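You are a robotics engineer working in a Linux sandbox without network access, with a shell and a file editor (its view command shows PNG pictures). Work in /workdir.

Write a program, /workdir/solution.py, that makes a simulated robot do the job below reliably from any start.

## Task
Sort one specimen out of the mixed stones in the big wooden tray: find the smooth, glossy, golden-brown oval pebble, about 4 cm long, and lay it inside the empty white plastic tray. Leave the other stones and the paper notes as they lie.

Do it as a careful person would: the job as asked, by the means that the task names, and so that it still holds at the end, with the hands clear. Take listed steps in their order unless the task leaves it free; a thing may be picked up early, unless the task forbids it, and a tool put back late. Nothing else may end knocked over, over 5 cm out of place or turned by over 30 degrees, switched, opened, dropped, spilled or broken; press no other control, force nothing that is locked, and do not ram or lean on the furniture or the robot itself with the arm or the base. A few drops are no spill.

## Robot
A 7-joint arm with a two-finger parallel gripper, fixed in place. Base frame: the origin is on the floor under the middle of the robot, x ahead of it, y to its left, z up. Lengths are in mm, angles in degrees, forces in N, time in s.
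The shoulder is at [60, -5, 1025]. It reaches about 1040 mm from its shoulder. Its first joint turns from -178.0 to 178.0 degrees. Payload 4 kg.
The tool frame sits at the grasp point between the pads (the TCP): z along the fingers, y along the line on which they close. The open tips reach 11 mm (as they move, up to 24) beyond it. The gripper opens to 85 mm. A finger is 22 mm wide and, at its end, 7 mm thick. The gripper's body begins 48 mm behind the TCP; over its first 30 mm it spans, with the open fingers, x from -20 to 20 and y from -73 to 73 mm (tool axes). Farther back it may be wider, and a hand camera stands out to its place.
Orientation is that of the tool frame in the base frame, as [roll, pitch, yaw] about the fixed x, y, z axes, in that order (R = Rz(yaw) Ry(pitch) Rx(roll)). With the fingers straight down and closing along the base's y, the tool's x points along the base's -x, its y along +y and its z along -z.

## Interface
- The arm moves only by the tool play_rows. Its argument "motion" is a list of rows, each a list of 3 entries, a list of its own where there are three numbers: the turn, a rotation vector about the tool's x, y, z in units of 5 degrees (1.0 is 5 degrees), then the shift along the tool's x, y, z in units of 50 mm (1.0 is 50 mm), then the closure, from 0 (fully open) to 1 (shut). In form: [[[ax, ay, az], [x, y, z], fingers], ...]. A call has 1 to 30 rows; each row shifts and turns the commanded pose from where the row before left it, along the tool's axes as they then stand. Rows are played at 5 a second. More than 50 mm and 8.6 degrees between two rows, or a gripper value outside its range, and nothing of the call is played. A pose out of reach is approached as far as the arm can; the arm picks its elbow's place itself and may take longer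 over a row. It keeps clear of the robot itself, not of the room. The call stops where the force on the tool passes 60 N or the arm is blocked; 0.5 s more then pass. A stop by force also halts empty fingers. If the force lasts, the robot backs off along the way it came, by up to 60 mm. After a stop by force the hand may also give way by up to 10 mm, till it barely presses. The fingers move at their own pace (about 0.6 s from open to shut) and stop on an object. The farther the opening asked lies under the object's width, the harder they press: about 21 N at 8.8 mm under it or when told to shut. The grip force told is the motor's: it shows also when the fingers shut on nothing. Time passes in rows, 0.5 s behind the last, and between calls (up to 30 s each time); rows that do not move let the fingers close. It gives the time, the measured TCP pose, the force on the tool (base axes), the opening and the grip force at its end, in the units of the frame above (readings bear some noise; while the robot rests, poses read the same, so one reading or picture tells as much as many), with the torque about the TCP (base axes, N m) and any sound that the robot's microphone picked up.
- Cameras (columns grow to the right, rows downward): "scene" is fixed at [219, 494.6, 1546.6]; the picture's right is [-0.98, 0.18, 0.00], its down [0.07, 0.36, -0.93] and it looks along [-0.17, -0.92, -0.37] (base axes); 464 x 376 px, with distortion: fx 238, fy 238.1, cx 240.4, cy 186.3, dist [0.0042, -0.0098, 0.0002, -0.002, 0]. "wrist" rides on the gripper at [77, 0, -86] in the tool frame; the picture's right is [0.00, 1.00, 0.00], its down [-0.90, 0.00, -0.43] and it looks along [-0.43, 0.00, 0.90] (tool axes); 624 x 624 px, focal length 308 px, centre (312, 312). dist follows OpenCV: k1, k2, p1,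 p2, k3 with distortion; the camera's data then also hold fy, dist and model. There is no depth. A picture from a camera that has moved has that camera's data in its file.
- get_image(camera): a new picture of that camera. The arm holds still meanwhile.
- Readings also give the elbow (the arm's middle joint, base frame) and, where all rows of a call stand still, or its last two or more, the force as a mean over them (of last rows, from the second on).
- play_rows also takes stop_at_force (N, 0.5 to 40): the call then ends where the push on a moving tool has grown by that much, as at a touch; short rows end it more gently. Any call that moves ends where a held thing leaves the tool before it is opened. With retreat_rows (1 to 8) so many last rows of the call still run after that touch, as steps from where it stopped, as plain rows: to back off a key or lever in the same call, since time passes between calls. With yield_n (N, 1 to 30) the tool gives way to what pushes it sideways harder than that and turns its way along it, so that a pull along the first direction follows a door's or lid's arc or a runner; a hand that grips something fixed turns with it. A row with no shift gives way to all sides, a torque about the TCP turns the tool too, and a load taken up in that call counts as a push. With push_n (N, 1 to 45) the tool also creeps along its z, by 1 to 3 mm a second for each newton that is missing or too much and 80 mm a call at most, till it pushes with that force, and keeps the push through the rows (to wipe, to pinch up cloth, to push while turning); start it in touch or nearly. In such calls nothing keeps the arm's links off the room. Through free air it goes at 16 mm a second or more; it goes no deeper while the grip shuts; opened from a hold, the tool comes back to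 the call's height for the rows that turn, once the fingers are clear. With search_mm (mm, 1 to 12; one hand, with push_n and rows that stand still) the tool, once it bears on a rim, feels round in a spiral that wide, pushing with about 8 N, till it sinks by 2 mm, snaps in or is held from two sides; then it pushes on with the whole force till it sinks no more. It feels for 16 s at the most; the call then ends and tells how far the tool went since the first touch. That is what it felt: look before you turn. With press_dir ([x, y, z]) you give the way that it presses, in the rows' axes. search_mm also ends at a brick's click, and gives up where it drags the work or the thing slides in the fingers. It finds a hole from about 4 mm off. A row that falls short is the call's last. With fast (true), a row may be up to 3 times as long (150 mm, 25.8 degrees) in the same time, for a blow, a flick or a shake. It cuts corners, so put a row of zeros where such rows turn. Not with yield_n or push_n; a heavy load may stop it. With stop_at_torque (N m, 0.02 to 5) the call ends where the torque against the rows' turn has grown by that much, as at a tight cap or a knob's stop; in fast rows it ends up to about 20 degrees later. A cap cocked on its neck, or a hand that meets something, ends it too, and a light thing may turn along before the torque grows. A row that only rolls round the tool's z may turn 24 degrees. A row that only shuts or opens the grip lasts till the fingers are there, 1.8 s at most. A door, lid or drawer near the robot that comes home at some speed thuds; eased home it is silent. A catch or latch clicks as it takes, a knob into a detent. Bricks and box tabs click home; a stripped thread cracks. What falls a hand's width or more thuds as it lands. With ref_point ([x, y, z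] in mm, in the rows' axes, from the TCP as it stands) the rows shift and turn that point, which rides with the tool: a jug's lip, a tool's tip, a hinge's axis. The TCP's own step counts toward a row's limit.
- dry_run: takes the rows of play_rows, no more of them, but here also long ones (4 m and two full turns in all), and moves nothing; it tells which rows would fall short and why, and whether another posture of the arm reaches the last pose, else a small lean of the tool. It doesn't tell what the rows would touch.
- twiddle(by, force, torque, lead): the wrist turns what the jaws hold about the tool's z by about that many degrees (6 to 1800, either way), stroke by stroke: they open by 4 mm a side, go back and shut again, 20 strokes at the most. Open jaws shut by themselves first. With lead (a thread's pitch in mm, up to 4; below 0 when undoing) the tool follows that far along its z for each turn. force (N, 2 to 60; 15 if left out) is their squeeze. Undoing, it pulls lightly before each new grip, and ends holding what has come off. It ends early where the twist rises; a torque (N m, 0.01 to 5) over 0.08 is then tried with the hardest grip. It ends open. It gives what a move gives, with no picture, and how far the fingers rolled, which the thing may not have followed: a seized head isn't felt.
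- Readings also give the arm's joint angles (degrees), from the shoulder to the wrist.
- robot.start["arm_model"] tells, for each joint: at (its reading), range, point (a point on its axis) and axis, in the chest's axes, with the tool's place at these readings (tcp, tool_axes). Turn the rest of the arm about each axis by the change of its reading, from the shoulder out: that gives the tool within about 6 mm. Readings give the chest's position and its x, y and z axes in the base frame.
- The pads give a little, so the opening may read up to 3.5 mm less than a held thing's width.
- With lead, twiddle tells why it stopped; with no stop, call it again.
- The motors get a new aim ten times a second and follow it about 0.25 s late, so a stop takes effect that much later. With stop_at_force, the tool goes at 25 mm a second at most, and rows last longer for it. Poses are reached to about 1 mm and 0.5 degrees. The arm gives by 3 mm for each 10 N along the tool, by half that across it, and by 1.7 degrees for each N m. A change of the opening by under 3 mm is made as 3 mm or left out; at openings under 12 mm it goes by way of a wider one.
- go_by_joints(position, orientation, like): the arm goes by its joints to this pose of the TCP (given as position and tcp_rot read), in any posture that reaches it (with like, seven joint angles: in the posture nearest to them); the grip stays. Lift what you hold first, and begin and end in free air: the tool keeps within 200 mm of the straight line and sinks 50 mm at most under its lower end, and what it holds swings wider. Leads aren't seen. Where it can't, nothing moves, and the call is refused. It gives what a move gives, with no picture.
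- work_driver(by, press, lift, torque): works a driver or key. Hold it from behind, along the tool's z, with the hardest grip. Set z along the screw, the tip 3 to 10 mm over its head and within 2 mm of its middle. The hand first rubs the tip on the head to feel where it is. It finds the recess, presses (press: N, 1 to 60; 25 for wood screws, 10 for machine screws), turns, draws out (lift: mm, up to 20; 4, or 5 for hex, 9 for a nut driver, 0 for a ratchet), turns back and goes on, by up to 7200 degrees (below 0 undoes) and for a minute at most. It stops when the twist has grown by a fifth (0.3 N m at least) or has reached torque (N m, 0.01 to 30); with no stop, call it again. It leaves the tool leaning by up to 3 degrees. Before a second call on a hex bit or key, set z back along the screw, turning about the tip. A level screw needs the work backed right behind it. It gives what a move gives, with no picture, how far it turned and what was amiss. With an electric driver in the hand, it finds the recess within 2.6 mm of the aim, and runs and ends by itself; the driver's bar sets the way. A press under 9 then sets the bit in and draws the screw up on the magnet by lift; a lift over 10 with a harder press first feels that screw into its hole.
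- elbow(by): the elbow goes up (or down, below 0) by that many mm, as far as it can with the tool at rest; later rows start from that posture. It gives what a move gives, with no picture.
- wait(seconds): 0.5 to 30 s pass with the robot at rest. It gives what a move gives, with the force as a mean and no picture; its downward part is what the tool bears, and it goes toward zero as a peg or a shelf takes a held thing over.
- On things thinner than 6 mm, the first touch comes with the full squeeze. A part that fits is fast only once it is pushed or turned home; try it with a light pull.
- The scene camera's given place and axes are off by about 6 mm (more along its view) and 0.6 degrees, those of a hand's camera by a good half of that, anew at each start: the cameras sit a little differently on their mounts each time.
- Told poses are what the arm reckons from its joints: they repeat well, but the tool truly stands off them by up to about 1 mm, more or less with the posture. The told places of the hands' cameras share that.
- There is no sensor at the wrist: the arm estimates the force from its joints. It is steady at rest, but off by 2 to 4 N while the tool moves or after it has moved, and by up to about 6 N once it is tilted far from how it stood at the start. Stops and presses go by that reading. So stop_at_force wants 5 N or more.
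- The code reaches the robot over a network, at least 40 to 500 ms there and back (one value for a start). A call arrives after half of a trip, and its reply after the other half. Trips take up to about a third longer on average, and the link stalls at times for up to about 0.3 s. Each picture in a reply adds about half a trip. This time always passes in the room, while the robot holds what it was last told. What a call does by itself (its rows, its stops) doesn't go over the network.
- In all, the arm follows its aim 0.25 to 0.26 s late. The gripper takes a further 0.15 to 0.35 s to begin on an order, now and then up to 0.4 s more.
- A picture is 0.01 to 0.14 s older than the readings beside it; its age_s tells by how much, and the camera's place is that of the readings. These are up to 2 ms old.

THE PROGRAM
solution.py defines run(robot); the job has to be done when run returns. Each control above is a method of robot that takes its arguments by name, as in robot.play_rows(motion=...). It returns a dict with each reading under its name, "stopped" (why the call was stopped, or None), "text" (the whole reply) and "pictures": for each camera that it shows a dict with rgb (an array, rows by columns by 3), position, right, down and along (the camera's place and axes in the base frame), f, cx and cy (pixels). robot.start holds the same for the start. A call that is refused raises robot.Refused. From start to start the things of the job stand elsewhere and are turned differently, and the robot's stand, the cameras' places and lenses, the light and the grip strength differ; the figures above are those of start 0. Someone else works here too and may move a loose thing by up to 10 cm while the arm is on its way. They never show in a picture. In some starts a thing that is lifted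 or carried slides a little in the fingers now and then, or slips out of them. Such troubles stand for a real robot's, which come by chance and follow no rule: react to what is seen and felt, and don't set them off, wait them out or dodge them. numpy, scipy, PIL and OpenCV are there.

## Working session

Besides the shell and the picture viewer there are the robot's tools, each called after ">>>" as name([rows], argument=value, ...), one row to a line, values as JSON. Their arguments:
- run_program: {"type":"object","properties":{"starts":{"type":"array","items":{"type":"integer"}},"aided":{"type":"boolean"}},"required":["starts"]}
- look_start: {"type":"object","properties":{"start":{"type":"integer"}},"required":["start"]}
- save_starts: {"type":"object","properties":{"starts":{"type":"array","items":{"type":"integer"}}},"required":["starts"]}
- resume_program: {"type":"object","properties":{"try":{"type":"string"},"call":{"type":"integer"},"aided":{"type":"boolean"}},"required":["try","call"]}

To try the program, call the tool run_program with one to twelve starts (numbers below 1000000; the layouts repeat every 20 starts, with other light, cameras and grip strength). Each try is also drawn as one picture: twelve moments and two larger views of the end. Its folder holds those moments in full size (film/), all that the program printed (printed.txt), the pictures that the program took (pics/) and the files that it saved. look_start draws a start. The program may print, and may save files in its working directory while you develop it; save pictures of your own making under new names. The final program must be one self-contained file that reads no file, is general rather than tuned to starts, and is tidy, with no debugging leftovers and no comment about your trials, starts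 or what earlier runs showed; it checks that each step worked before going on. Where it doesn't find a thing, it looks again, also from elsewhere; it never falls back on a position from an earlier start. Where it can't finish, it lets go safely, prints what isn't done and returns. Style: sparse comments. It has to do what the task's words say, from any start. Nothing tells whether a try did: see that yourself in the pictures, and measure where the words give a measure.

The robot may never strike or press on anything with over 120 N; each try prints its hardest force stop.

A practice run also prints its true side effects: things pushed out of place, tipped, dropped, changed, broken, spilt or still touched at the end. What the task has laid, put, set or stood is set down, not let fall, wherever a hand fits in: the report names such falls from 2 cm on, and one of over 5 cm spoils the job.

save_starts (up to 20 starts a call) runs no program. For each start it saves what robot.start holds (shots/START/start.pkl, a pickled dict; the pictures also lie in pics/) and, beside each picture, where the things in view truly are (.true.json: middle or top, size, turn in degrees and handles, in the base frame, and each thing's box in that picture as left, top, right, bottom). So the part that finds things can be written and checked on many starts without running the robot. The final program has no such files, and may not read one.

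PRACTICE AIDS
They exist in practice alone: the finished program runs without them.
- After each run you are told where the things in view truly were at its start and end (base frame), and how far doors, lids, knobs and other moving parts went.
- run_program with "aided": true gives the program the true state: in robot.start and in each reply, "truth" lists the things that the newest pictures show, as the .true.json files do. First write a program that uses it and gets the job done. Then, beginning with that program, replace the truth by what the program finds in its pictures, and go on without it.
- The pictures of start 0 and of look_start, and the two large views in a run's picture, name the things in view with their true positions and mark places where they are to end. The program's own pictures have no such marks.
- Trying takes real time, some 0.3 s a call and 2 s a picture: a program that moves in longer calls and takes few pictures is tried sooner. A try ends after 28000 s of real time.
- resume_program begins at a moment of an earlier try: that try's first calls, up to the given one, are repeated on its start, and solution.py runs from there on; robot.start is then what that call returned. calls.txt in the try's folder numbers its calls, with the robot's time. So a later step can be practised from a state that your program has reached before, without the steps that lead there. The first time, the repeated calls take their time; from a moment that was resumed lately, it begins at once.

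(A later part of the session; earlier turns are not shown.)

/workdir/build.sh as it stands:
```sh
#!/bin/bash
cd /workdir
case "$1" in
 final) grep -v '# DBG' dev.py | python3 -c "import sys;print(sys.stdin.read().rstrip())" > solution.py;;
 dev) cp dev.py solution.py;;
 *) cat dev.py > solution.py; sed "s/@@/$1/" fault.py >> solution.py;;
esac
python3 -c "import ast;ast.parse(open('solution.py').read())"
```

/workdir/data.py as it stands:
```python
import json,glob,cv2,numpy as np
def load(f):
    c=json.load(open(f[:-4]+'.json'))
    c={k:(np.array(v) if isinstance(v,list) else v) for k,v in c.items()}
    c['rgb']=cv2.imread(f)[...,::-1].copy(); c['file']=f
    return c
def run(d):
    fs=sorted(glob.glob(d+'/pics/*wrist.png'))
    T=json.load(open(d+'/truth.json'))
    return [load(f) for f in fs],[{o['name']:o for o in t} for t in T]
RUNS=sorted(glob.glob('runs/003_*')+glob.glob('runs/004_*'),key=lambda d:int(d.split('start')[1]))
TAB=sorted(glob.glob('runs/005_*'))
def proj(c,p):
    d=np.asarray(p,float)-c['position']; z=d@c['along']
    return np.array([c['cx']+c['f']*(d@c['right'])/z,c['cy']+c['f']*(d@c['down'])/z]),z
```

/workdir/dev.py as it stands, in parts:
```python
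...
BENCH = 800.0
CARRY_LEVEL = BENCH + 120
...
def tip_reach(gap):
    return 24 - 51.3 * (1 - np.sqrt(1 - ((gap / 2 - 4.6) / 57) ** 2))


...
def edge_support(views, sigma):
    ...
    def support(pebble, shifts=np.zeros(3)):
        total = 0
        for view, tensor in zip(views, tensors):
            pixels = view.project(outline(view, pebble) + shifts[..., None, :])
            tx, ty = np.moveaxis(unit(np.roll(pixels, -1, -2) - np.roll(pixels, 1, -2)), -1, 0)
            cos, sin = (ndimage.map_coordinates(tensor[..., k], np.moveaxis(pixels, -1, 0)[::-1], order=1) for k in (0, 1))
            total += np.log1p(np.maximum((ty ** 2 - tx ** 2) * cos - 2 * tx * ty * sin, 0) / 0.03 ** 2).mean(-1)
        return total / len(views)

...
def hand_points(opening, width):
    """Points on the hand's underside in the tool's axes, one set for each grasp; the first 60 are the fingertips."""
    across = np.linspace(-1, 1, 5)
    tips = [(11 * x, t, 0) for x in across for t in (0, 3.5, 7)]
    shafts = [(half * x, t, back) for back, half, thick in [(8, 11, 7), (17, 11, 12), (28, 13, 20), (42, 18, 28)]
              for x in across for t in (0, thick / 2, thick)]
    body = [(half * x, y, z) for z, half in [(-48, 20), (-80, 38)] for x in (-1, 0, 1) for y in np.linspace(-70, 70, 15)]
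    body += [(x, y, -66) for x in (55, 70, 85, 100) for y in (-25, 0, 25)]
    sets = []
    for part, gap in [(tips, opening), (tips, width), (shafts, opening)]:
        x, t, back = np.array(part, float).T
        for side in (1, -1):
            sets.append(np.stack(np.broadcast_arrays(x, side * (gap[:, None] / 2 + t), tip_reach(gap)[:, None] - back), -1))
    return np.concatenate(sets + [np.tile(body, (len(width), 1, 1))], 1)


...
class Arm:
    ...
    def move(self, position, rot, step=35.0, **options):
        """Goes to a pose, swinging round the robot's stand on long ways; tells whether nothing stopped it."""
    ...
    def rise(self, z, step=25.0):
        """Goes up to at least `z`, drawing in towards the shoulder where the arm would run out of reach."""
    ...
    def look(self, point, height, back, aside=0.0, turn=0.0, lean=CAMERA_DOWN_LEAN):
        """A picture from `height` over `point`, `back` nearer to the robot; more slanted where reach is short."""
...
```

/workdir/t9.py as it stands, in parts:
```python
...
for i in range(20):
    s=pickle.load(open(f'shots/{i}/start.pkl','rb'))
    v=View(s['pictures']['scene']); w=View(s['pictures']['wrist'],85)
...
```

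```bash
cd /workdir && for d in runs/013_*; do echo == $d; grep hover $d/log.txt | head -1; uniq $d/log.txt | sed -n '/FAULT/,$p' | cut -c1-150; done
```

```text
== runs/013_start121
hover [-0.8  0.2 -1.7] [(np.float32(0.92), array([1., 0., 0.]))]
FAULT slip at [309.7, -378.7, 919.9] 0.0
   truth [396.0, -366.0, 815.0]
measure [ 394.7 -365.7  817. ] [ 396.  -364.7  811.5] 2.892221329788089 [1.  1.1 1.  1.1] [ 1.3 -2.2 -4.5 -0.  -0.1 -0.2]
plan [ 395.5 -365.2  813.1] 0 None
   truth [396.0, -366.0, 815.0]
final Tray(centre=array([ 310.4, -347.2,  825. ]), yaw=18) [(np.float32(1.1005476), array([ 394.4, -365.2,  815.5]))]
== runs/013_start122
hover [-0.1  0.2 -0.4] [(np.float32(0.89), array([1., 0., 0.]))]
FAULT slip at [171.0, -491.4, 920.6] 0.0
   truth [249.0, -431.0, 819.0]
measure [ 252.  -430.4  817. ] [ 252.2 -432.7  811.5] 6.011215008795551 [0.8 1.1 1.1 1.1] [3.2 0.6 2.9 0.1 0.1 0. ]
plan [ 250.4 -430.7  816.5] 0 None
   truth [249.0, -431.0, 819.0]
final Tray(centre=array([ 161.4, -444.3,  825. ]), yaw=36) [(np.float32(1.152139), array([ 252.4, -432.3,  815.5]))]
== runs/013_start126
hover [-0.7 -0.4 -0.3] [(np.float32(0.93), array([1., 0., 0.]))]
FAULT slip at [230.2, -492.4, 919.7] 0.0
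   truth [158.0, -555.0, 815.0]
measure [ 158.2 -551.4  817. ] [ 158.  -554.8  816.2] 0.9976285866828626 [1.1 1.1 1.1 1. ] [ 2.7 -1.8 -3.1 -0.3  0.3 -0.1]
plan [ 157.1 -554.8  816.2] 0 None
   truth [158.0, -555.0, 815.0]
final Tray(centre=array([ 204.6, -469.7,  825. ]), yaw=96) [(np.float32(1.0885267), array([ 157.6, -553.7,  815.5]))]
```

```bash
cd /workdir && ./build.sh final && awk 'length>120{print FILENAME": "FNR": "length}' solution.py; grep -n -E "log\(|DBG|\.info|open\(" solution.py; python3 -m pyflakes solution.py 2>&1 | head; sed -n '/^class Job/,$p' solution.py
```

```text
solution.py: 314: 123
solution.py: 422: 121
solution.py: 428: 124
python3.13: No module named pyflakes
class Job:
    def __init__(self, robot):
        self.arm = Arm(robot)
        self.taken = None
        self.failed_grasps = []
        self.workplace = spot_workplace(robot.start)

    def search_spots(self, hint):
        """Places to look at: the likeliest one, then the whole bench within reach, the nearest first."""
        radius, angle = polar(hint)
        middle = polar(self.workplace)[1]
        spots = [from_polar(r, middle + a, BENCH) for r in (480, 780) for a in range(-70, 71, 35)]
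        first = from_polar(np.clip(radius, 430, 800), angle, BENCH)
        return [first] + sorted(spots, key=lambda spot: np.linalg.norm(spot - first))

    def find_tray(self, hint):
        """The white tray, once a picture from right over it agrees with the picture before."""
        for spot in self.search_spots(hint):
            before = spot_tray(self.arm.look(spot, 440, 160), spot, 450)
            for height in (330, 390, 330):
                tray = before and spot_tray(self.arm.look(before.centre, height, 110), before.centre, 150)
                if tray and np.linalg.norm(tray.centre - before.centre) < 25:
                    return tray
                before = tray
        raise Failure("the white tray was not found")

    def find_pebble(self, hint):
        for spot in self.search_spots(hint):
            view = self.arm.look(spot, 390, 130)
            for _, point in spot_pebbles(view, spot + 17 * UP, 400)[:3]:
                if polar(point)[0] < 1000:
                    measured = self.measure(point)
                    if measured:
                        return measured
        raise Failure("the pebble was not found within reach")

    def measure(self, point):
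        """The pebble and its views, from four sides; it is looked at anew if it moves meanwhile."""
        arm = self.arm
        for _ in range(3):
            views = [arm.look(point, *pose) for pose in
                     [(210, 90, 0, 0, 42), (215, 40, -50, 30, 28), (215, 40, 50, -30, 28), (215, 5, 0, 0, 22)]]
            arm.mount = calibrate(views, arm.mount)
            sightings = [(v, *spots[0]) for v in views if (spots := spot_pebbles(v, point, 115))]
            if len(sightings) < 2:
                return None
            seeing, scores, points = zip(*sightings)
            centre, miss = triangulate(seeing, points)
            if miss < 7 and np.linalg.norm(centre - point) < 35:
                return (fit_pebble(seeing, centre), views) if np.mean(scores) > 0.62 else None
            point = centre if miss < 7 else points[-1]
            arm.wait(2.0)
        return None

    def pinch(self, grasp, lift):
        """Feels its way down round the pebble and shuts; tells whether the pebble is between the fingers."""
        arm = self.arm
        if arm.move(grasp.position + 6 * lift, grasp.rot, 5, stop_at_force=6):
            arm.move(grasp.position, grasp.rot, 2, stop_at_force=5)
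        if np.linalg.norm(arm.position - grasp.position) > 3:
            return False
        if arm.state["stopped"]:
            arm.move(arm.position + 2 * lift, grasp.rot)
        arm.fingers(0)
        if arm.holding and abs(arm.state["finger_gap"] - grasp.width) < 8:
            return True
        arm.fingers(grasp.opening)
        return False

    def pick(self, pebble, grasp):
        """Takes the pebble up, if a last picture shows it still in its place; tells whether it is in the hand."""
        arm = self.arm
        lift = unit(UP - (UP @ grasp.rot[:, 1]) * grasp.rot[:, 1])
        hover, above = grasp.position + HOVER * lift, np.r_[grasp.position[:2], CARRY_LEVEL]
        while wrist_distance(above, grasp.rot) > WRIST_REACH[1]:
            above -= 3 * heading(polar(above)[1])
        arm.closure = 1 - grasp.opening / OPEN
        if arm.move(above, grasp.rot):
            arm.move(hover, grasp.rot, 15)
        if np.linalg.norm(arm.position - hover) > 8:
            self.failed_grasps.append(grasp)
            return False

        view = arm.picture()
        spots = spot_pebbles(view, pebble.centre, 8, least=0.42)
        if not spots or np.linalg.norm(spots[0][1] - pebble.centre) > 5.5:
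            return False
        now = fit_outlines([view], lambda x: pebble._replace(centre=pebble.centre + [*x, 0]), np.full(2, 0.01))
        if not self.pinch(grasp._replace(position=grasp.position + now.centre - pebble.centre), lift):
            self.failed_grasps.append(grasp)
            return False

        self.taken = arm.position, arm.rot, now.centre - arm.position
        arm.move(arm.position + HOVER * lift, grasp.rot, 10)
        return arm.holding and arm.rise(CARRY_LEVEL, 15) and arm.holding

    def placing_rot(self, tray):
        """The grasp's own lean, so that the pebble stays level, turned about the vertical as far as reach needs."""
        _, rot, _ = self.taken
        yaw = np.degrees(np.arctan2(rot[1, 0], rot[0, 0]))
        outward = (polar(tray.centre)[1] - yaw + 180) % 360 - 180
        for turn in sorted(range(-120, 121, 10), key=abs):
            turned = Rotation.from_euler("z", turn, degrees=True).as_matrix() @ rot
            nearest = tray.centre - 50 * unit(turned[:, 0] * [1, 1, 0])
            if abs(turn - outward) < 110 and all(WRIST_REACH[0] < wrist_distance(p, turned) < WRIST_REACH[1]
                                                 for p in (tray.centre, np.r_[nearest[:2], CARRY_LEVEL + 10])):
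                return turned
        return tool_rot(polar(tray.centre)[1], 0.0)

    def set_down(self, position, rot):
        """Lowers the pebble till it bears, which should be at `position`, and lets go; tells whether it did."""
        arm = self.arm
        if arm.move(position + 12 * UP, rot, 5, stop_at_force=6):
            arm.move(position - 15 * UP, rot, 2.5, stop_at_force=5)
        if not (arm.holding and arm.state["stopped"] and arm.position[2] < position[2] + 12):
            return False
        arm.fingers(arm.state["finger_gap"] + 14)
        arm.move(arm.position + HOVER * UP, rot, 10)
        return True

    def place(self, tray):
        """Carries the pebble to where the tray stands now and lays it down; gives the tray and whether it did."""
        arm = self.arm
        _, taken_rot, held = self.taken
        for _ in range(5):
            rot = self.placing_rot(tray)
            to_pebble = rot @ taken_rot.T @ held
            ahead = unit(rot[:, 0] * [1, 1, 0])
            arm.rise(CARRY_LEVEL)
            if arm.holding:
                arm.move(np.r_[(tray.centre - to_pebble - 45 * ahead)[:2], CARRY_LEVEL], rot, 25)
            if not arm.holding:
                break
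            seen = spot_tray(arm.picture(), tray.centre, 120)
            if seen is None or np.linalg.norm(seen.centre - tray.centre) > 25:
                tray = seen or self.find_tray(tray.centre)
                continue
            tray = seen
            rest = np.r_[tray.centre[:2], BENCH + TRAY_FLOOR + PEBBLE_RADII[2]]
            arm.move(rest - to_pebble + HOVER * UP, rot, 15)
            if not arm.holding:
                break
            rgb, visible = arm.picture().sample(level_grid(rest - PEBBLE_RADII[2] * UP, 42, 2.0))
            if whiteness(rgb, visible)[visible].sum() >= 0.8 * visible.sum() and self.set_down(rest - to_pebble, rot):
                return tray, True
            if not arm.holding:
                break
        if arm.holding:
            raise Failure("the pebble could not be set down in the white tray")
        return tray, False

    def lies_in_tray(self, tray):
        for back in (60, 110):
            view = self.arm.look(np.r_[tray.centre[:2], BENCH], 330, back + 40)
            seen = spot_tray(view, tray.centre, 150)
            if seen:
                spots = spot_pebbles(view, np.r_[seen.centre[:2], BENCH + TRAY_FLOOR + PEBBLE_RADII[2]], 125)
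                if spots and beyond_rim(spots[0][1], seen) < -3:
                    return True
        return False

    def clear_hand(self):
        """Lets go, after putting a pebble that is still held back where it came from, and draws away upwards."""
        arm = self.arm
        if arm.holding and self.taken:
            position, rot, _ = self.taken
            arm.rise(CARRY_LEVEL)
            arm.move(np.r_[position[:2], arm.position[2]], rot, 25)
            arm.move(position + HOVER * UP, rot, 15)
            if not self.set_down(position, rot):
                arm.fingers(arm.state["finger_gap"] + 14)
        arm.rise(CARRY_LEVEL)
        arm.fingers(OPEN)

    def choose_grasp(self, pebble, views, fallen_in):
        """A pebble that has slipped into the white tray is taken up and laid anew only if a sound grasp fits."""
        relief = Relief(views, pebble)
        for nudge in (0, 2, 4):
            grasp = plan_grasp(pebble, relief, nudge, self.failed_grasps)
            if fallen_in:
                return grasp if grasp and grasp.depth > 5 else None
            if grasp:
                return grasp
        return None

    def do(self):
        tray = self.find_tray(from_polar(460, polar(self.workplace)[1], BENCH))
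        hint = self.workplace
        for _ in range(6):
            pebble, views = self.find_pebble(hint)
            fallen_in, laid = beyond_rim(pebble.centre, tray) < 0, False
            grasp = self.choose_grasp(pebble, views, fallen_in)
            if grasp and self.pick(pebble, grasp):
                tray, laid = self.place(tray)
            hint = self.arm.position if grasp else pebble.centre
            self.clear_hand()
            if not laid:
                self.arm.wait(3.0)
            if (laid or fallen_in) and self.lies_in_tray(tray):
                return
        raise Failure("the pebble could not be taken and carried safely")


def run(robot):
    job = Job(robot)
    try:
        job.do()
        print("The pebble lies in the white tray.")
    except (Failure, robot.Refused) as problem:
        print(f"Not done, the pebble is not known to lie in the white tray: {problem}")
        try:
            job.clear_hand()
        except robot.Refused as refusal:
            print(f"The hand could not be drawn clear: {refusal}")
```

```bash
cd /workdir && python3 - <<'EOF'
s=open('dev.py').read()
def rep(a,b):
    global s
    assert s.count(a)==1,(s.count(a),a)
    s=s.replace(a,b)
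rep('''            cos, sin = (ndimage.map_coordinates(tensor[..., k], np.moveaxis(pixels, -1, 0)[::-1], order=1) for k in (0, 1))
''','''            cells = np.moveaxis(pixels, -1, 0)[::-1]
            cos, sin = (ndimage.map_coordinates(tensor[..., k], cells, order=1) for k in (0, 1))
''')
rep("    body = [(half * x, y, z) for z, half in [(-48, 20), (-80, 38)] for x in (-1, 0, 1) for y in np.linspace(-70, 70, 15)]","    body = [(half * x, y, z) for z, half in [(-48, 20), (-80, 38)] for x in (-1, 0, 1) for y in range(-70, 71, 10)]")
rep('''        for side in (1, -1):
            sets.append(np.stack(np.broadcast_arrays(x, side * (gap[:, None] / 2 + t), tip_reach(gap)[:, None] - back), -1))
''','''        y, z = gap[:, None] / 2 + t, tip_reach(gap)[:, None] - back
        sets += [np.stack(np.broadcast_arrays(x, side * y, z), -1) for side in (1, -1)]
''')
rep('''            arm.rise(CARRY_LEVEL)
            if arm.holding:
                arm.move(np.r_[(tray.centre - to_pebble - 45 * ahead)[:2], CARRY_LEVEL], rot, 25)
            if not arm.holding:
                break
''','''            over = np.r_[(tray.centre - to_pebble - 45 * ahead)[:2], CARRY_LEVEL]
            arrived = arm.rise(CARRY_LEVEL) and arm.move(over, rot, 25)
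            if not arm.holding:
                break
''')
rep("            if seen is None or np.linalg.norm(seen.centre - tray.centre) > 25:","            if not (arrived and seen) or np.linalg.norm(seen.centre - tray.centre) > 25:")
rep('''        for back in (60, 110):
            view = self.arm.look(np.r_[tray.centre[:2], BENCH], 330, back + 40)''','''        for back in (100, 150):
            view = self.arm.look(np.r_[tray.centre[:2], BENCH], 330, back)''')
rep("    except (Failure, robot.Refused) as problem:","    except (Failure, robot.Refused, np.linalg.LinAlgError, cv2.error) as problem:")
open('dev.py','w').write(s)
import pickle,numpy as np
print({tuple(np.round(pickle.load(open(f'shots/{i}/start.pkl','rb'))['chest position'],-1)+0) for i in range(20)})
EOF
./build.sh final && awk 'length>120{print FILENAME": "FNR": "length}' solution.py; python3 t13.py 004_ | cut -c1-220
```

```text
{(np.float64(0.0), np.float64(0.0), np.float64(1020.0))}multiprocessing.pool.RemoteTraceback: 
"""
Traceback (most recent call last):
  File "/workdir/t13.py", line 19, in one
    peb=fit_pebble(seeing,ce); t1=time.time(); R=Relief(V,peb); g=plan_grasp(peb,R,0) or plan_grasp(peb,R,2) or plan_grasp(peb,R,4)
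                                                                  ~~~~~~~~~~^^^^^^^^^
TypeError: plan_grasp() missing 1 required positional argument: 'failed'
"""

The above exception was the direct cause of the following exception:

Traceback (most recent call last):
  File "/workdir/t13.py", line 24, in <module>
    out=Pool(4).map(one,sets); ims=[]
TypeError: plan_grasp() missing 1 required positional argument: 'failed'
```

>>> run_program(starts=[734012,58233,901454,22175,640396,317717,88838,455559,993380,7701])

```text
start 734012: the program ran to its end; ended at 61 s after 34 calls; force stops 0; side effects: none; picture: runs/014_start734012/film.png
truly, at the start (base frame, mm): tumbled carnelian middle [231.0, -774.0, 820.0], turned -180.0 degrees; wash tray top [1.0, -450.0, 804.0], turned -90.0 degrees
truly, at the end (base frame, mm): tumbled carnelian middle [1.0, -452.0, 815.0], turned 176.0 degrees; wash tray top [1.0, -450.0, 804.0], turned -90.0 degrees; white plastic tray middle [1.0, -450.0, 812.0], turned -90.0 degrees; big amethyst cluster middle [77.0, -662.0, 829.0], turned -180.0 degrees; bismuth crystal middle [156.0, -672.0, 816.0], turned 180.0 degrees; pale amethyst middle [59.0, -709.0, 829.0], turned 180.0 degrees; green bismuth note middle [170.0, -674.0, 808.0], its own corners [[193.0, -651.0, 809.0], [151.0, -646.0, 808.0], [143.0, -698.0, 808.0], [197.0, -696.0, 808.0]], 100% lying open; long dark amethyst middle [109.0, -705.0, 824.0], turned 180.0 degrees; porcelain streak plate middle [-120.0, -690.0, 803.0], turned 180.0 degrees
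The pebble lies in the white tray.

start 58233: the program ran to its end; ended at 60 s after 34 calls; force stops 0; side effects: none; picture: runs/014_start58233/film.png
truly, at the start (base frame, mm): tumbled carnelian middle [281.0, -774.0, 820.0], turned -180.0 degrees; wash tray top [430.0, -447.0, 804.0], turned -80.0 degrees; big amethyst cluster middle [127.0, -662.0, 829.0], turned -180.0 degrees
truly, at the end (base frame, mm): tumbled carnelian middle [430.0, -448.0, 815.0], turned 178.0 degrees; wash tray top [430.0, -447.0, 804.0], turned -80.0 degrees; white plastic tray middle [430.0, -447.0, 812.0], turned -80.0 degrees; red agate geode middle [355.0, -665.0, 819.0], turned 180.0 degrees; peach stilbite on basalt middle [282.0, -669.0, 820.0], turned 180.0 degrees; green stilbite note middle [284.0, -662.0, 808.0], its own corners [[314.0, -641.0, 808.0], [256.0, -639.0, 808.0], [266.0, -691.0, 808.0], [305.0, -688.0, 808.0]], 100% lying open; dark blue dyed geode half middle [449.0, -662.0, 817.0], turned 180.0 degrees; narrow geode half middle [382.0, -676.0, 817.0], turned 180.0 degrees; pink geodes note middle [453.0, -676.0, 808.0], its own corners [[476.0, -646.0, 808.0], [427.0, -654.0, 808.0], [426.0, -697.0, 808.0], [476.0, -705.0, 808.0]], 100% lying open; green bismuth note middle [220.0, -674.0, 808.0], its own corners [[243.0, -651.0, 809.0], [201.0, -646.0, 808.0], [193.0, -698.0, 808.0], [247.0, -696.0, 808.0]], 100% lying open; bismuth crystal middle [206.0, -672.0, 816.0], turned 180.0 degrees; teal dyed geode half middle [472.0, -687.0, 817.0], turned 180.0 degrees; small grey geode half middle [419.0, -704.0, 816.0], turned 180.0 degrees; wide pink geode half middle [381.0, -722.0, 822.0], turned 180.0 degrees; blue agate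 slice middle [313.0, -717.0, 811.0], turned 176.0 degrees; alabaster slab middle [220.0, -709.0, 814.0], turned 180.0 degrees
The pebble lies in the white tray.

start 901454: the program ran to its end; ended at 52 s after 34 calls; force stops 0; side effects: none; picture: runs/014_start901454/film.png
truly, at the start (base frame, mm): tumbled carnelian middle [331.0, -774.0, 820.0], turned -180.0 degrees; wash tray top [411.0, -443.0, 804.0], turned 155.0 degrees; white plastic tray middle [411.0, -443.0, 812.0], turned 155.0 degrees
truly, at the end (base frame, mm): tumbled carnelian middle [408.0, -442.0, 815.0], turned 180.0 degrees; wash tray top [411.0, -443.0, 804.0], turned 155.0 degrees; white plastic tray middle [411.0, -443.0, 812.0], turned 155.0 degrees; peach stilbite on basalt middle [332.0, -669.0, 820.0], turned 180.0 degrees; green stilbite note middle [334.0, -662.0, 808.0], its own corners [[364.0, -641.0, 808.0], [306.0, -639.0, 808.0], [316.0, -691.0, 808.0], [355.0, -688.0, 808.0]], 100% lying open; red agate geode middle [405.0, -665.0, 819.0], turned 180.0 degrees; green bismuth note middle [270.0, -674.0, 808.0], its own corners [[293.0, -651.0, 809.0], [251.0, -646.0, 808.0], [243.0, -698.0, 808.0], [297.0, -696.0, 808.0]], 100% lying open; bismuth crystal middle [256.0, -672.0, 816.0], turned 180.0 degrees; big amethyst cluster middle [177.0, -662.0, 829.0], turned -180.0 degrees; narrow geode half middle [432.0, -676.0, 817.0], turned 180.0 degrees; alabaster slab middle [270.0, -709.0, 814.0], turned 180.0 degrees; blue agate slice middle [365.0, -715.0, 811.0], turned 180.0 degrees; long dark amethyst middle [209.0, -705.0, 824.0], turned 180.0 degrees; green magnesite note middle [281.0, -723.0, 808.0], its own corners [[302.0,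 -694.0, 809.0], [256.0, -700.0, 808.0], [248.0, -740.0, 808.0], [307.0, -750.0, 808.0]], 100% lying open; wide pink geode half middle [431.0, -722.0, 822.0], turned 180.0 degrees; white magnesite slab middle [274.0, -733.0, 815.0], turned 180.0 degrees
The pebble lies in the white tray.

start 22175: the program ran to its end; ended at 57 s after 34 calls; force stops 0; side effects: none; picture: runs/014_start22175/film.png
truly, at the start (base frame, mm): tumbled carnelian middle [231.0, -773.0, 820.0], turned -180.0 degrees; wash tray top [146.0, -496.0, 804.0], turned -14.0 degrees; white plastic tray middle [146.0, -496.0, 812.0], turned -14.0 degrees; big amethyst cluster middle [77.0, -662.0, 829.0], turned -180.0 degrees; pale amethyst middle [59.0, -709.0, 829.0], turned 180.0 degrees; porcelain streak plate middle [-120.0, -690.0, 803.0], turned -180.0 degrees; long dark amethyst middle [109.0, -705.0, 824.0], turned -180.0 degrees; bismuth crystal middle [156.0, -672.0, 816.0], turned 180.0 degrees; green bismuth note middle [170.0, -674.0, 808.0], its own corners [[193.0, -651.0, 809.0], [151.0, -646.0, 808.0], [143.0, -698.0, 808.0], [198.0, -696.0, 808.0]], 100% lying open; alabaster slab middle [170.0, -709.0, 814.0], turned 180.0 degrees; steel pin magnet middle [-240.0, -690.0, 813.0], turned -180.0 degrees; grey and purple jasper middle [72.0, -769.0, 822.0], turned 180.0 degrees; peach stilbite on basalt middle [232.0, -668.0, 820.0], turned -180.0 degrees; green stilbite note middle [234.0, -662.0, 808.0], its own corners [[264.0, -640.0, 808.0], [206.0, -639.0, 808.0], [217.0, -691.0, 808.0], [255.0, -688.0, 808.0]], 100% lying open; green magnesite note middle [181.0, -723.0, 808.0], its own corners [[203.0, -693.0, 809.0], [156.0, -700.0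, 808.0], [148.0, -740.0, 808.0], [207.0, -749.0, 808.0]], 100% lying open; white magnesite slab middle [175.0, -733.0, 815.0], turned 180.0 degrees
truly, at the end (base frame, mm): tumbled carnelian middle [144.0, -497.0, 815.0], turned -180.0 degrees; wash tray top [146.0, -496.0, 804.0], turned -14.0 degrees; white plastic tray middle [146.0, -496.0, 812.0], turned -14.0 degrees; big amethyst cluster middle [77.0, -662.0, 829.0], turned -180.0 degrees; bismuth crystal middle [156.0, -672.0, 816.0], turned 180.0 degrees; green bismuth note middle [170.0, -674.0, 808.0], its own corners [[193.0, -651.0, 809.0], [151.0, -646.0, 808.0], [143.0, -698.0, 808.0], [198.0, -696.0, 808.0]], 100% lying open; peach stilbite on basalt middle [232.0, -668.0, 820.0], turned -180.0 degrees; green stilbite note middle [234.0, -662.0, 808.0], its own corners [[264.0, -640.0, 808.0], [206.0, -639.0, 808.0], [217.0, -691.0, 808.0], [255.0, -688.0, 808.0]], 100% lying open; long dark amethyst middle [109.0, -705.0, 824.0], turned -180.0 degrees; pale amethyst middle [59.0, -709.0, 829.0], turned 180.0 degrees; alabaster slab middle [170.0, -709.0, 814.0], turned 180.0 degrees; red agate geode middle [305.0, -665.0, 819.0], turned 180.0 degrees; green magnesite note middle [181.0, -723.0, 808.0], its own corners [[203.0, -693.0, 809.0], [156.0, -700.0, 808.0], [148.0, -740.0, 808.0], [207.0, -749.0, 808.0]], 100% lying open; white magnesite slab middle [175.0, -733.0, 815.0], turned 180.0 degrees; narrow geode half middle [332.0, -676.0, 817.0], turned 180.0 degrees; blue agate slice middle [265.0, -714.0, 811.0], turned -180.0 degrees
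The pebble lies in the white tray.

start 640396: the program ran to its end; ended at 56 s after 34 calls; force stops 0; side effects: none; picture: runs/014_start640396/film.png
truly, at the start (base frame, mm): tumbled carnelian middle [331.0, -674.0, 820.0], turned -180.0 degrees; wash tray top [172.0, -391.0, 804.0], turned 76.0 degrees; white plastic tray middle [172.0, -391.0, 812.0], turned 76.0 degrees; big amethyst cluster middle [177.0, -562.0, 829.0], turned -180.0 degrees; porcelain streak plate middle [-20.0, -590.0, 803.0], turned 180.0 degrees; pale amethyst middle [159.0, -609.0, 829.0], turned 180.0 degrees; small dark amethyst middle [150.0, -633.0, 818.0], turned 180.0 degrees; steel pin magnet middle [-140.0, -590.0, 813.0], turned 180.0 degrees; long dark amethyst middle [209.0, -605.0, 824.0], turned 180.0 degrees; small bismuth bar middle [249.0, -553.0, 812.0], turned 180.0 degrees; bismuth crystal middle [256.0, -572.0, 816.0], turned 180.0 degrees; grey and purple jasper middle [171.0, -669.0, 822.0], turned 180.0 degrees; green bismuth note middle [270.0, -574.0, 808.0], its own corners [[293.0, -551.0, 809.0], [251.0, -546.0, 808.0], [243.0, -598.0, 808.0], [297.0, -596.0, 808.0]], 100% lying open; alabaster slab middle [270.0, -609.0, 814.0], turned 180.0 degrees; red banded jasper middle [172.0, -723.0, 823.0], turned 180.0 degrees; long pink dolomite middle [243.0, -668.0, 816.0], turned 180.0 degrees
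truly, at the end (base frame, mm): tumbled carnelian middle [173.0, -392.0, 815.0], turned -180.0 degrees; wash tray top [172.0, -391.0, 804.0], turned 76.0 degrees; white plastic tray middle [172.0, -391.0, 812.0], turned 76.0 degrees; big amethyst cluster middle [177.0, -562.0, 829.0], turned -180.0 degrees; bismuth crystal middle [256.0, -572.0, 816.0], turned 180.0 degrees; pale amethyst middle [159.0, -609.0, 829.0], turned 180.0 degrees; green bismuth note middle [270.0, -574.0, 808.0], its own corners [[293.0, -551.0, 809.0], [251.0, -546.0, 808.0], [243.0, -598.0, 808.0], [297.0, -596.0, 808.0]], 100% lying open; long dark amethyst middle [209.0, -605.0, 824.0], turned 180.0 degrees; peach stilbite on basalt middle [332.0, -569.0, 820.0], turned 180.0 degrees; green stilbite note middle [334.0, -562.0, 808.0], its own corners [[364.0, -541.0, 808.0], [306.0, -539.0, 808.0], [316.0, -591.0, 808.0], [355.0, -588.0, 808.0]], 100% lying open; small dark amethyst middle [150.0, -633.0, 818.0], turned 180.0 degrees; alabaster slab middle [270.0, -609.0, 814.0], turned 180.0 degrees; porcelain streak plate middle [-20.0, -590.0, 803.0], turned 180.0 degrees; green magnesite note middle [281.0, -623.0, 808.0], its own corners [[302.0, -594.0, 809.0], [256.0, -600.0, 808.0], [248.0, -640.0, 808.0], [307.0, -650.0, 808.0]], 100% lying open; white magnesite slab middle [274.0, -633.0, 815.0], turned 180.0 degrees; red agate geode middle [405.0, -565.0, 819.0], turned 180.0 degrees
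The pebble lies in the white tray.

start 317717: the program ran to its end; ended at 60 s after 34 calls; force stops 0; side effects: none; picture: runs/014_start317717/film.png
truly, at the start (base frame, mm): tumbled carnelian middle [331.0, -774.0, 820.0], turned -180.0 degrees; wash tray top [472.0, -436.0, 804.0], turned -88.0 degrees
truly, at the end (base frame, mm): tumbled carnelian middle [473.0, -437.0, 815.0], turned -180.0 degrees; wash tray top [472.0, -436.0, 804.0], turned -88.0 degrees; white plastic tray middle [472.0, -436.0, 812.0], turned -88.0 degrees; red agate geode middle [405.0, -665.0, 819.0], turned 180.0 degrees; peach stilbite on basalt middle [332.0, -669.0, 820.0], turned 180.0 degrees; green stilbite note middle [334.0, -662.0, 808.0], its own corners [[364.0, -641.0, 808.0], [306.0, -639.0, 808.0], [316.0, -691.0, 808.0], [355.0, -688.0, 808.0]], 100% lying open; narrow geode half middle [432.0, -676.0, 817.0], turned 180.0 degrees; dark blue dyed geode half middle [499.0, -662.0, 817.0], turned 180.0 degrees; green bismuth note middle [270.0, -674.0, 808.0], its own corners [[293.0, -651.0, 809.0], [251.0, -646.0, 808.0], [243.0, -698.0, 808.0], [297.0, -696.0, 808.0]], 100% lying open; bismuth crystal middle [256.0, -672.0, 816.0], turned 180.0 degrees; pink geodes note middle [503.0, -676.0, 808.0], its own corners [[526.0, -646.0, 808.0], [477.0, -654.0, 808.0], [476.0, -697.0, 808.0], [526.0, -705.0, 808.0]], 100% lying open; teal dyed geode half middle [522.0, -687.0, 817.0], turned 180.0 degrees; small grey geode half middle [469.0, -704.0, 816.0], turned 180.0 degrees; big amethyst cluster middle [177.0, -662.0, 829.0], turned -180.0 degrees; blue agate slice middle [365.0, -715.0, 811.0], turned 180.0 degrees; wide pink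 geode half middle [431.0, -722.0, 822.0], turned 180.0 degrees
The pebble lies in the white tray.

start 88838: the program ran to its end; ended at 59 s after 34 calls; force stops 0; side effects: none; picture: runs/014_start88838/film.png
truly, at the start (base frame, mm): tumbled carnelian middle [231.0, -673.0, 820.0], turned -180.0 degrees; wash tray top [57.0, -399.0, 804.0], turned -166.0 degrees; white plastic tray middle [57.0, -399.0, 812.0], turned -166.0 degrees; big amethyst cluster middle [77.0, -562.0, 829.0], turned -180.0 degrees; small bismuth bar middle [149.0, -553.0, 812.0], turned -180.0 degrees; bismuth crystal middle [156.0, -572.0, 816.0], turned 180.0 degrees; green bismuth note middle [170.0, -574.0, 808.0], its own corners [[193.0, -551.0, 809.0], [151.0, -546.0, 808.0], [143.0, -598.0, 808.0], [198.0, -596.0, 808.0]], 100% lying open; pale amethyst middle [59.0, -609.0, 829.0], turned 180.0 degrees; long dark amethyst middle [109.0, -605.0, 824.0], turned -180.0 degrees; peach stilbite on basalt middle [232.0, -568.0, 820.0], turned -180.0 degrees; green stilbite note middle [234.0, -562.0, 808.0], its own corners [[264.0, -540.0, 808.0], [206.0, -539.0, 808.0], [217.0, -591.0, 808.0], [255.0, -588.0, 808.0]], 100% lying open; alabaster slab middle [170.0, -609.0, 814.0], turned 180.0 degrees; small dark amethyst middle [51.0, -633.0, 818.0], turned 180.0 degrees; green magnesite note middle [181.0, -623.0, 808.0], its own corners [[203.0, -593.0, 809.0], [156.0, -600.0, 808.0], [148.0, -640.0, 808.0], [207.0, -649.0, 808.0]], 100% lying open; white magnesite slab middle [175.0, -633.0, 815.0], turned 180.0 degrees; red agate geode middle [305.0, -565.0, 819.0], turned 180.0 degrees
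truly, at the end (base frame, mm): tumbled carnelian middle [56.0, -402.0, 815.0], turned -179.0 degrees; wash tray top [57.0, -399.0, 804.0], turned -166.0 degrees; white plastic tray middle [57.0, -399.0, 812.0], turned -166.0 degrees; big amethyst cluster middle [77.0, -562.0, 829.0], turned -180.0 degrees; bismuth crystal middle [156.0, -572.0, 816.0], turned 180.0 degrees; green bismuth note middle [170.0, -574.0, 808.0], its own corners [[193.0, -551.0, 809.0], [151.0, -546.0, 808.0], [143.0, -598.0, 808.0], [198.0, -596.0, 808.0]], 100% lying open; pale amethyst middle [59.0, -609.0, 829.0], turned 180.0 degrees; long dark amethyst middle [109.0, -605.0, 824.0], turned -180.0 degrees; peach stilbite on basalt middle [232.0, -568.0, 820.0], turned -180.0 degrees; green stilbite note middle [234.0, -562.0, 808.0], its own corners [[264.0, -540.0, 808.0], [206.0, -539.0, 808.0], [217.0, -591.0, 808.0], [255.0, -588.0, 808.0]], 100% lying open; alabaster slab middle [170.0, -609.0, 814.0], turned 180.0 degrees; small dark amethyst middle [51.0, -633.0, 818.0], turned 180.0 degrees; porcelain streak plate middle [-120.0, -590.0, 803.0], turned -180.0 degrees; green magnesite note middle [181.0, -623.0, 808.0], its own corners [[203.0, -593.0, 809.0], [156.0, -600.0, 808.0], [148.0, -640.0, 808.0], [207.0, -649.0, 808.0]], 100% lying open; white magnesite slab middle [175.0, -633.0, 815.0], turned 180.0 degrees; red agate geode middle [305.0, -565.0, 819.0], turned 180.0 degrees
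The pebble lies in the white tray.

start 455559: the program ran to its end; ended at 65 s after 34 calls; force stops 0; side effects: none; picture: runs/014_start455559/film.png
truly, at the start (base frame, mm): tumbled carnelian middle [281.0, -724.0, 820.0], turned -180.0 degrees; wash tray top [60.0, -350.0, 804.0], turned 166.0 degrees; white plastic tray middle [60.0, -350.0, 812.0], turned 166.0 degrees; steel pin magnet middle [-190.0, -640.0, 813.0], turned 180.0 degrees; porcelain streak plate middle [-70.0, -640.0, 803.0], turned 180.0 degrees; nail brush middle [-410.0, -610.0, 817.0], turned -170.0 degrees
truly, at the end (base frame, mm): tumbled carnelian middle [58.0, -349.0, 815.0], turned 179.0 degrees; wash tray top [60.0, -350.0, 804.0], turned 166.0 degrees; white plastic tray middle [60.0, -350.0, 812.0], turned 166.0 degrees; big amethyst cluster middle [127.0, -612.0, 829.0], turned -180.0 degrees; small bismuth bar middle [199.0, -603.0, 812.0], turned 180.0 degrees; pale amethyst middle [109.0, -659.0, 829.0], turned 180.0 degrees; bismuth crystal middle [206.0, -622.0, 816.0], turned 180.0 degrees; green bismuth note middle [220.0, -624.0, 808.0], its own corners [[243.0, -601.0, 809.0], [201.0, -596.0, 808.0], [193.0, -648.0, 808.0], [247.0, -646.0, 808.0]], 100% lying open; long dark amethyst middle [159.0, -655.0, 824.0], turned 180.0 degrees; porcelain streak plate middle [-70.0, -640.0, 803.0], turned 180.0 degrees; small dark amethyst middle [100.0, -683.0, 818.0], turned 180.0 degrees; peach stilbite on basalt middle [282.0, -619.0, 820.0], turned 180.0 degrees; green stilbite note middle [284.0, -612.0, 808.0], its own corners [[314.0, -591.0, 808.0], [256.0, -589.0, 808.0], [266.0, -641.0, 808.0], [305.0, -638.0, 808.0]], 100%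 lying open; alabaster slab middle [220.0, -659.0, 814.0], turned 180.0 degrees
The pebble lies in the white tray.

start 993380: the program ran to its end; ended at 61 s after 34 calls; force stops 0; side effects: none; picture: runs/014_start993380/film.png
truly, at the start (base frame, mm): tumbled carnelian middle [331.0, -724.0, 820.0], turned -180.0 degrees; wash tray top [353.0, -362.0, 804.0], turned -57.0 degrees; big amethyst cluster middle [177.0, -612.0, 829.0], turned -180.0 degrees; porcelain streak plate middle [-20.0, -640.0, 803.0], turned 180.0 degrees; pale amethyst middle [159.0, -659.0, 829.0], turned 180.0 degrees; steel pin magnet middle [-140.0, -640.0, 813.0], turned 180.0 degrees; small dark amethyst middle [150.0, -683.0, 818.0], turned 180.0 degrees; long dark amethyst middle [209.0, -655.0, 824.0], turned 180.0 degrees; bismuth crystal middle [256.0, -622.0, 816.0], turned 180.0 degrees; green bismuth note middle [270.0, -624.0, 808.0], its own corners [[293.0, -601.0, 809.0], [251.0, -596.0, 808.0], [243.0, -648.0, 808.0], [297.0, -646.0, 808.0]], 100% lying open; grey and purple jasper middle [171.0, -719.0, 822.0], turned 180.0 degrees; alabaster slab middle [270.0, -659.0, 814.0], turned 180.0 degrees; white plastic tray middle [353.0, -362.0, 812.0], turned -57.0 degrees; green magnesite note middle [281.0, -673.0, 808.0], its own corners [[302.0, -644.0, 809.0], [256.0, -650.0, 808.0], [248.0, -690.0, 808.0], [307.0, -700.0, 808.0]], 100% lying open; white magnesite slab middle [274.0, -683.0, 815.0], turned 180.0 degrees; pink jasper note middle [172.0, -754.0, 808.0], its own corners [[198.0, -730.0, 808.0], [136.0, -740.0, 808.0], [152.0, -779.0, 808.0], [188.0, -785.0, 808.0]], 100% lying open
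truly, at the end (base frame, mm): tumbled carnelian middle [354.0, -364.0, 815.0], turned 179.0 degrees; wash tray top [353.0, -362.0, 804.0], turned -57.0 degrees; white plastic tray middle [353.0, -362.0, 812.0], turned -57.0 degrees; big amethyst cluster middle [177.0, -612.0, 829.0], turned -180.0 degrees; peach stilbite on basalt middle [332.0, -619.0, 820.0], turned 180.0 degrees; green stilbite note middle [334.0, -612.0, 808.0], its own corners [[364.0, -591.0, 808.0], [306.0, -589.0, 808.0], [316.0, -641.0, 808.0], [355.0, -638.0, 808.0]], 100% lying open; bismuth crystal middle [256.0, -622.0, 816.0], turned 180.0 degrees; green bismuth note middle [270.0, -624.0, 808.0], its own corners [[293.0, -601.0, 809.0], [251.0, -596.0, 808.0], [243.0, -648.0, 808.0], [297.0, -646.0, 808.0]], 100% lying open; red agate geode middle [405.0, -615.0, 819.0], turned 180.0 degrees; long dark amethyst middle [209.0, -655.0, 824.0], turned 180.0 degrees; narrow geode half middle [432.0, -626.0, 817.0], turned 180.0 degrees; alabaster slab middle [270.0, -659.0, 814.0], turned 180.0 degrees
The pebble lies in the white tray.

start 7701: the program ran to its end; ended at 63 s after 34 calls; force stops 0; side effects: none; picture: runs/014_start7701/film.png
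truly, at the start (base frame, mm): tumbled carnelian middle [281.0, -724.0, 820.0], turned -180.0 degrees; wash tray top [301.0, -347.0, 804.0], turned -165.0 degrees; white plastic tray middle [301.0, -347.0, 812.0], turned -165.0 degrees; big amethyst cluster middle [127.0, -612.0, 829.0], turned -180.0 degrees; bismuth crystal middle [206.0, -622.0, 816.0], turned 180.0 degrees; green bismuth note middle [220.0, -624.0, 808.0], its own corners [[243.0, -601.0, 809.0], [201.0, -596.0, 808.0], [193.0, -648.0, 808.0], [247.0, -646.0, 808.0]], 100% lying open; peach stilbite on basalt middle [282.0, -619.0, 820.0], turned 180.0 degrees; green stilbite note middle [284.0, -612.0, 808.0], its own corners [[314.0, -591.0, 808.0], [256.0, -589.0, 808.0], [266.0, -641.0, 808.0], [305.0, -638.0, 808.0]], 100% lying open; long dark amethyst middle [159.0, -655.0, 824.0], turned 180.0 degrees; pale amethyst middle [109.0, -659.0, 829.0], turned 180.0 degrees; alabaster slab middle [220.0, -659.0, 814.0], turned 180.0 degrees; red agate geode middle [355.0, -615.0, 819.0], turned 180.0 degrees; green magnesite note middle [231.0, -673.0, 808.0], its own corners [[252.0, -644.0, 809.0], [206.0, -650.0, 808.0], [198.0, -690.0, 808.0], [257.0, -700.0, 808.0]], 100% lying open; white magnesite slab middle [224.0, -683.0, 815.0], turned 180.0 degrees; blue agate slice middle [315.0, -665.0, 811.0], turned 180.0 degrees; narrow geode half middle [382.0, -626.0, 817.0], turned 180.0 degrees
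truly, at the end (base frame, mm): tumbled carnelian middle [300.0, -348.0, 815.0], turned 179.0 degrees; wash tray top [301.0, -347.0, 804.0], turned -165.0 degrees; white plastic tray middle [301.0, -347.0, 812.0], turned -165.0 degrees; peach stilbite on basalt middle [282.0, -619.0, 820.0], turned 180.0 degrees; big amethyst cluster middle [127.0, -612.0, 829.0], turned -180.0 degrees; bismuth crystal middle [206.0, -622.0, 816.0], turned 180.0 degrees; green bismuth note middle [220.0, -624.0, 808.0], its own corners [[243.0, -601.0, 809.0], [201.0, -596.0, 808.0], [193.0, -648.0, 808.0], [247.0, -646.0, 808.0]], 100% lying open
The pebble lies in the white tray.
```

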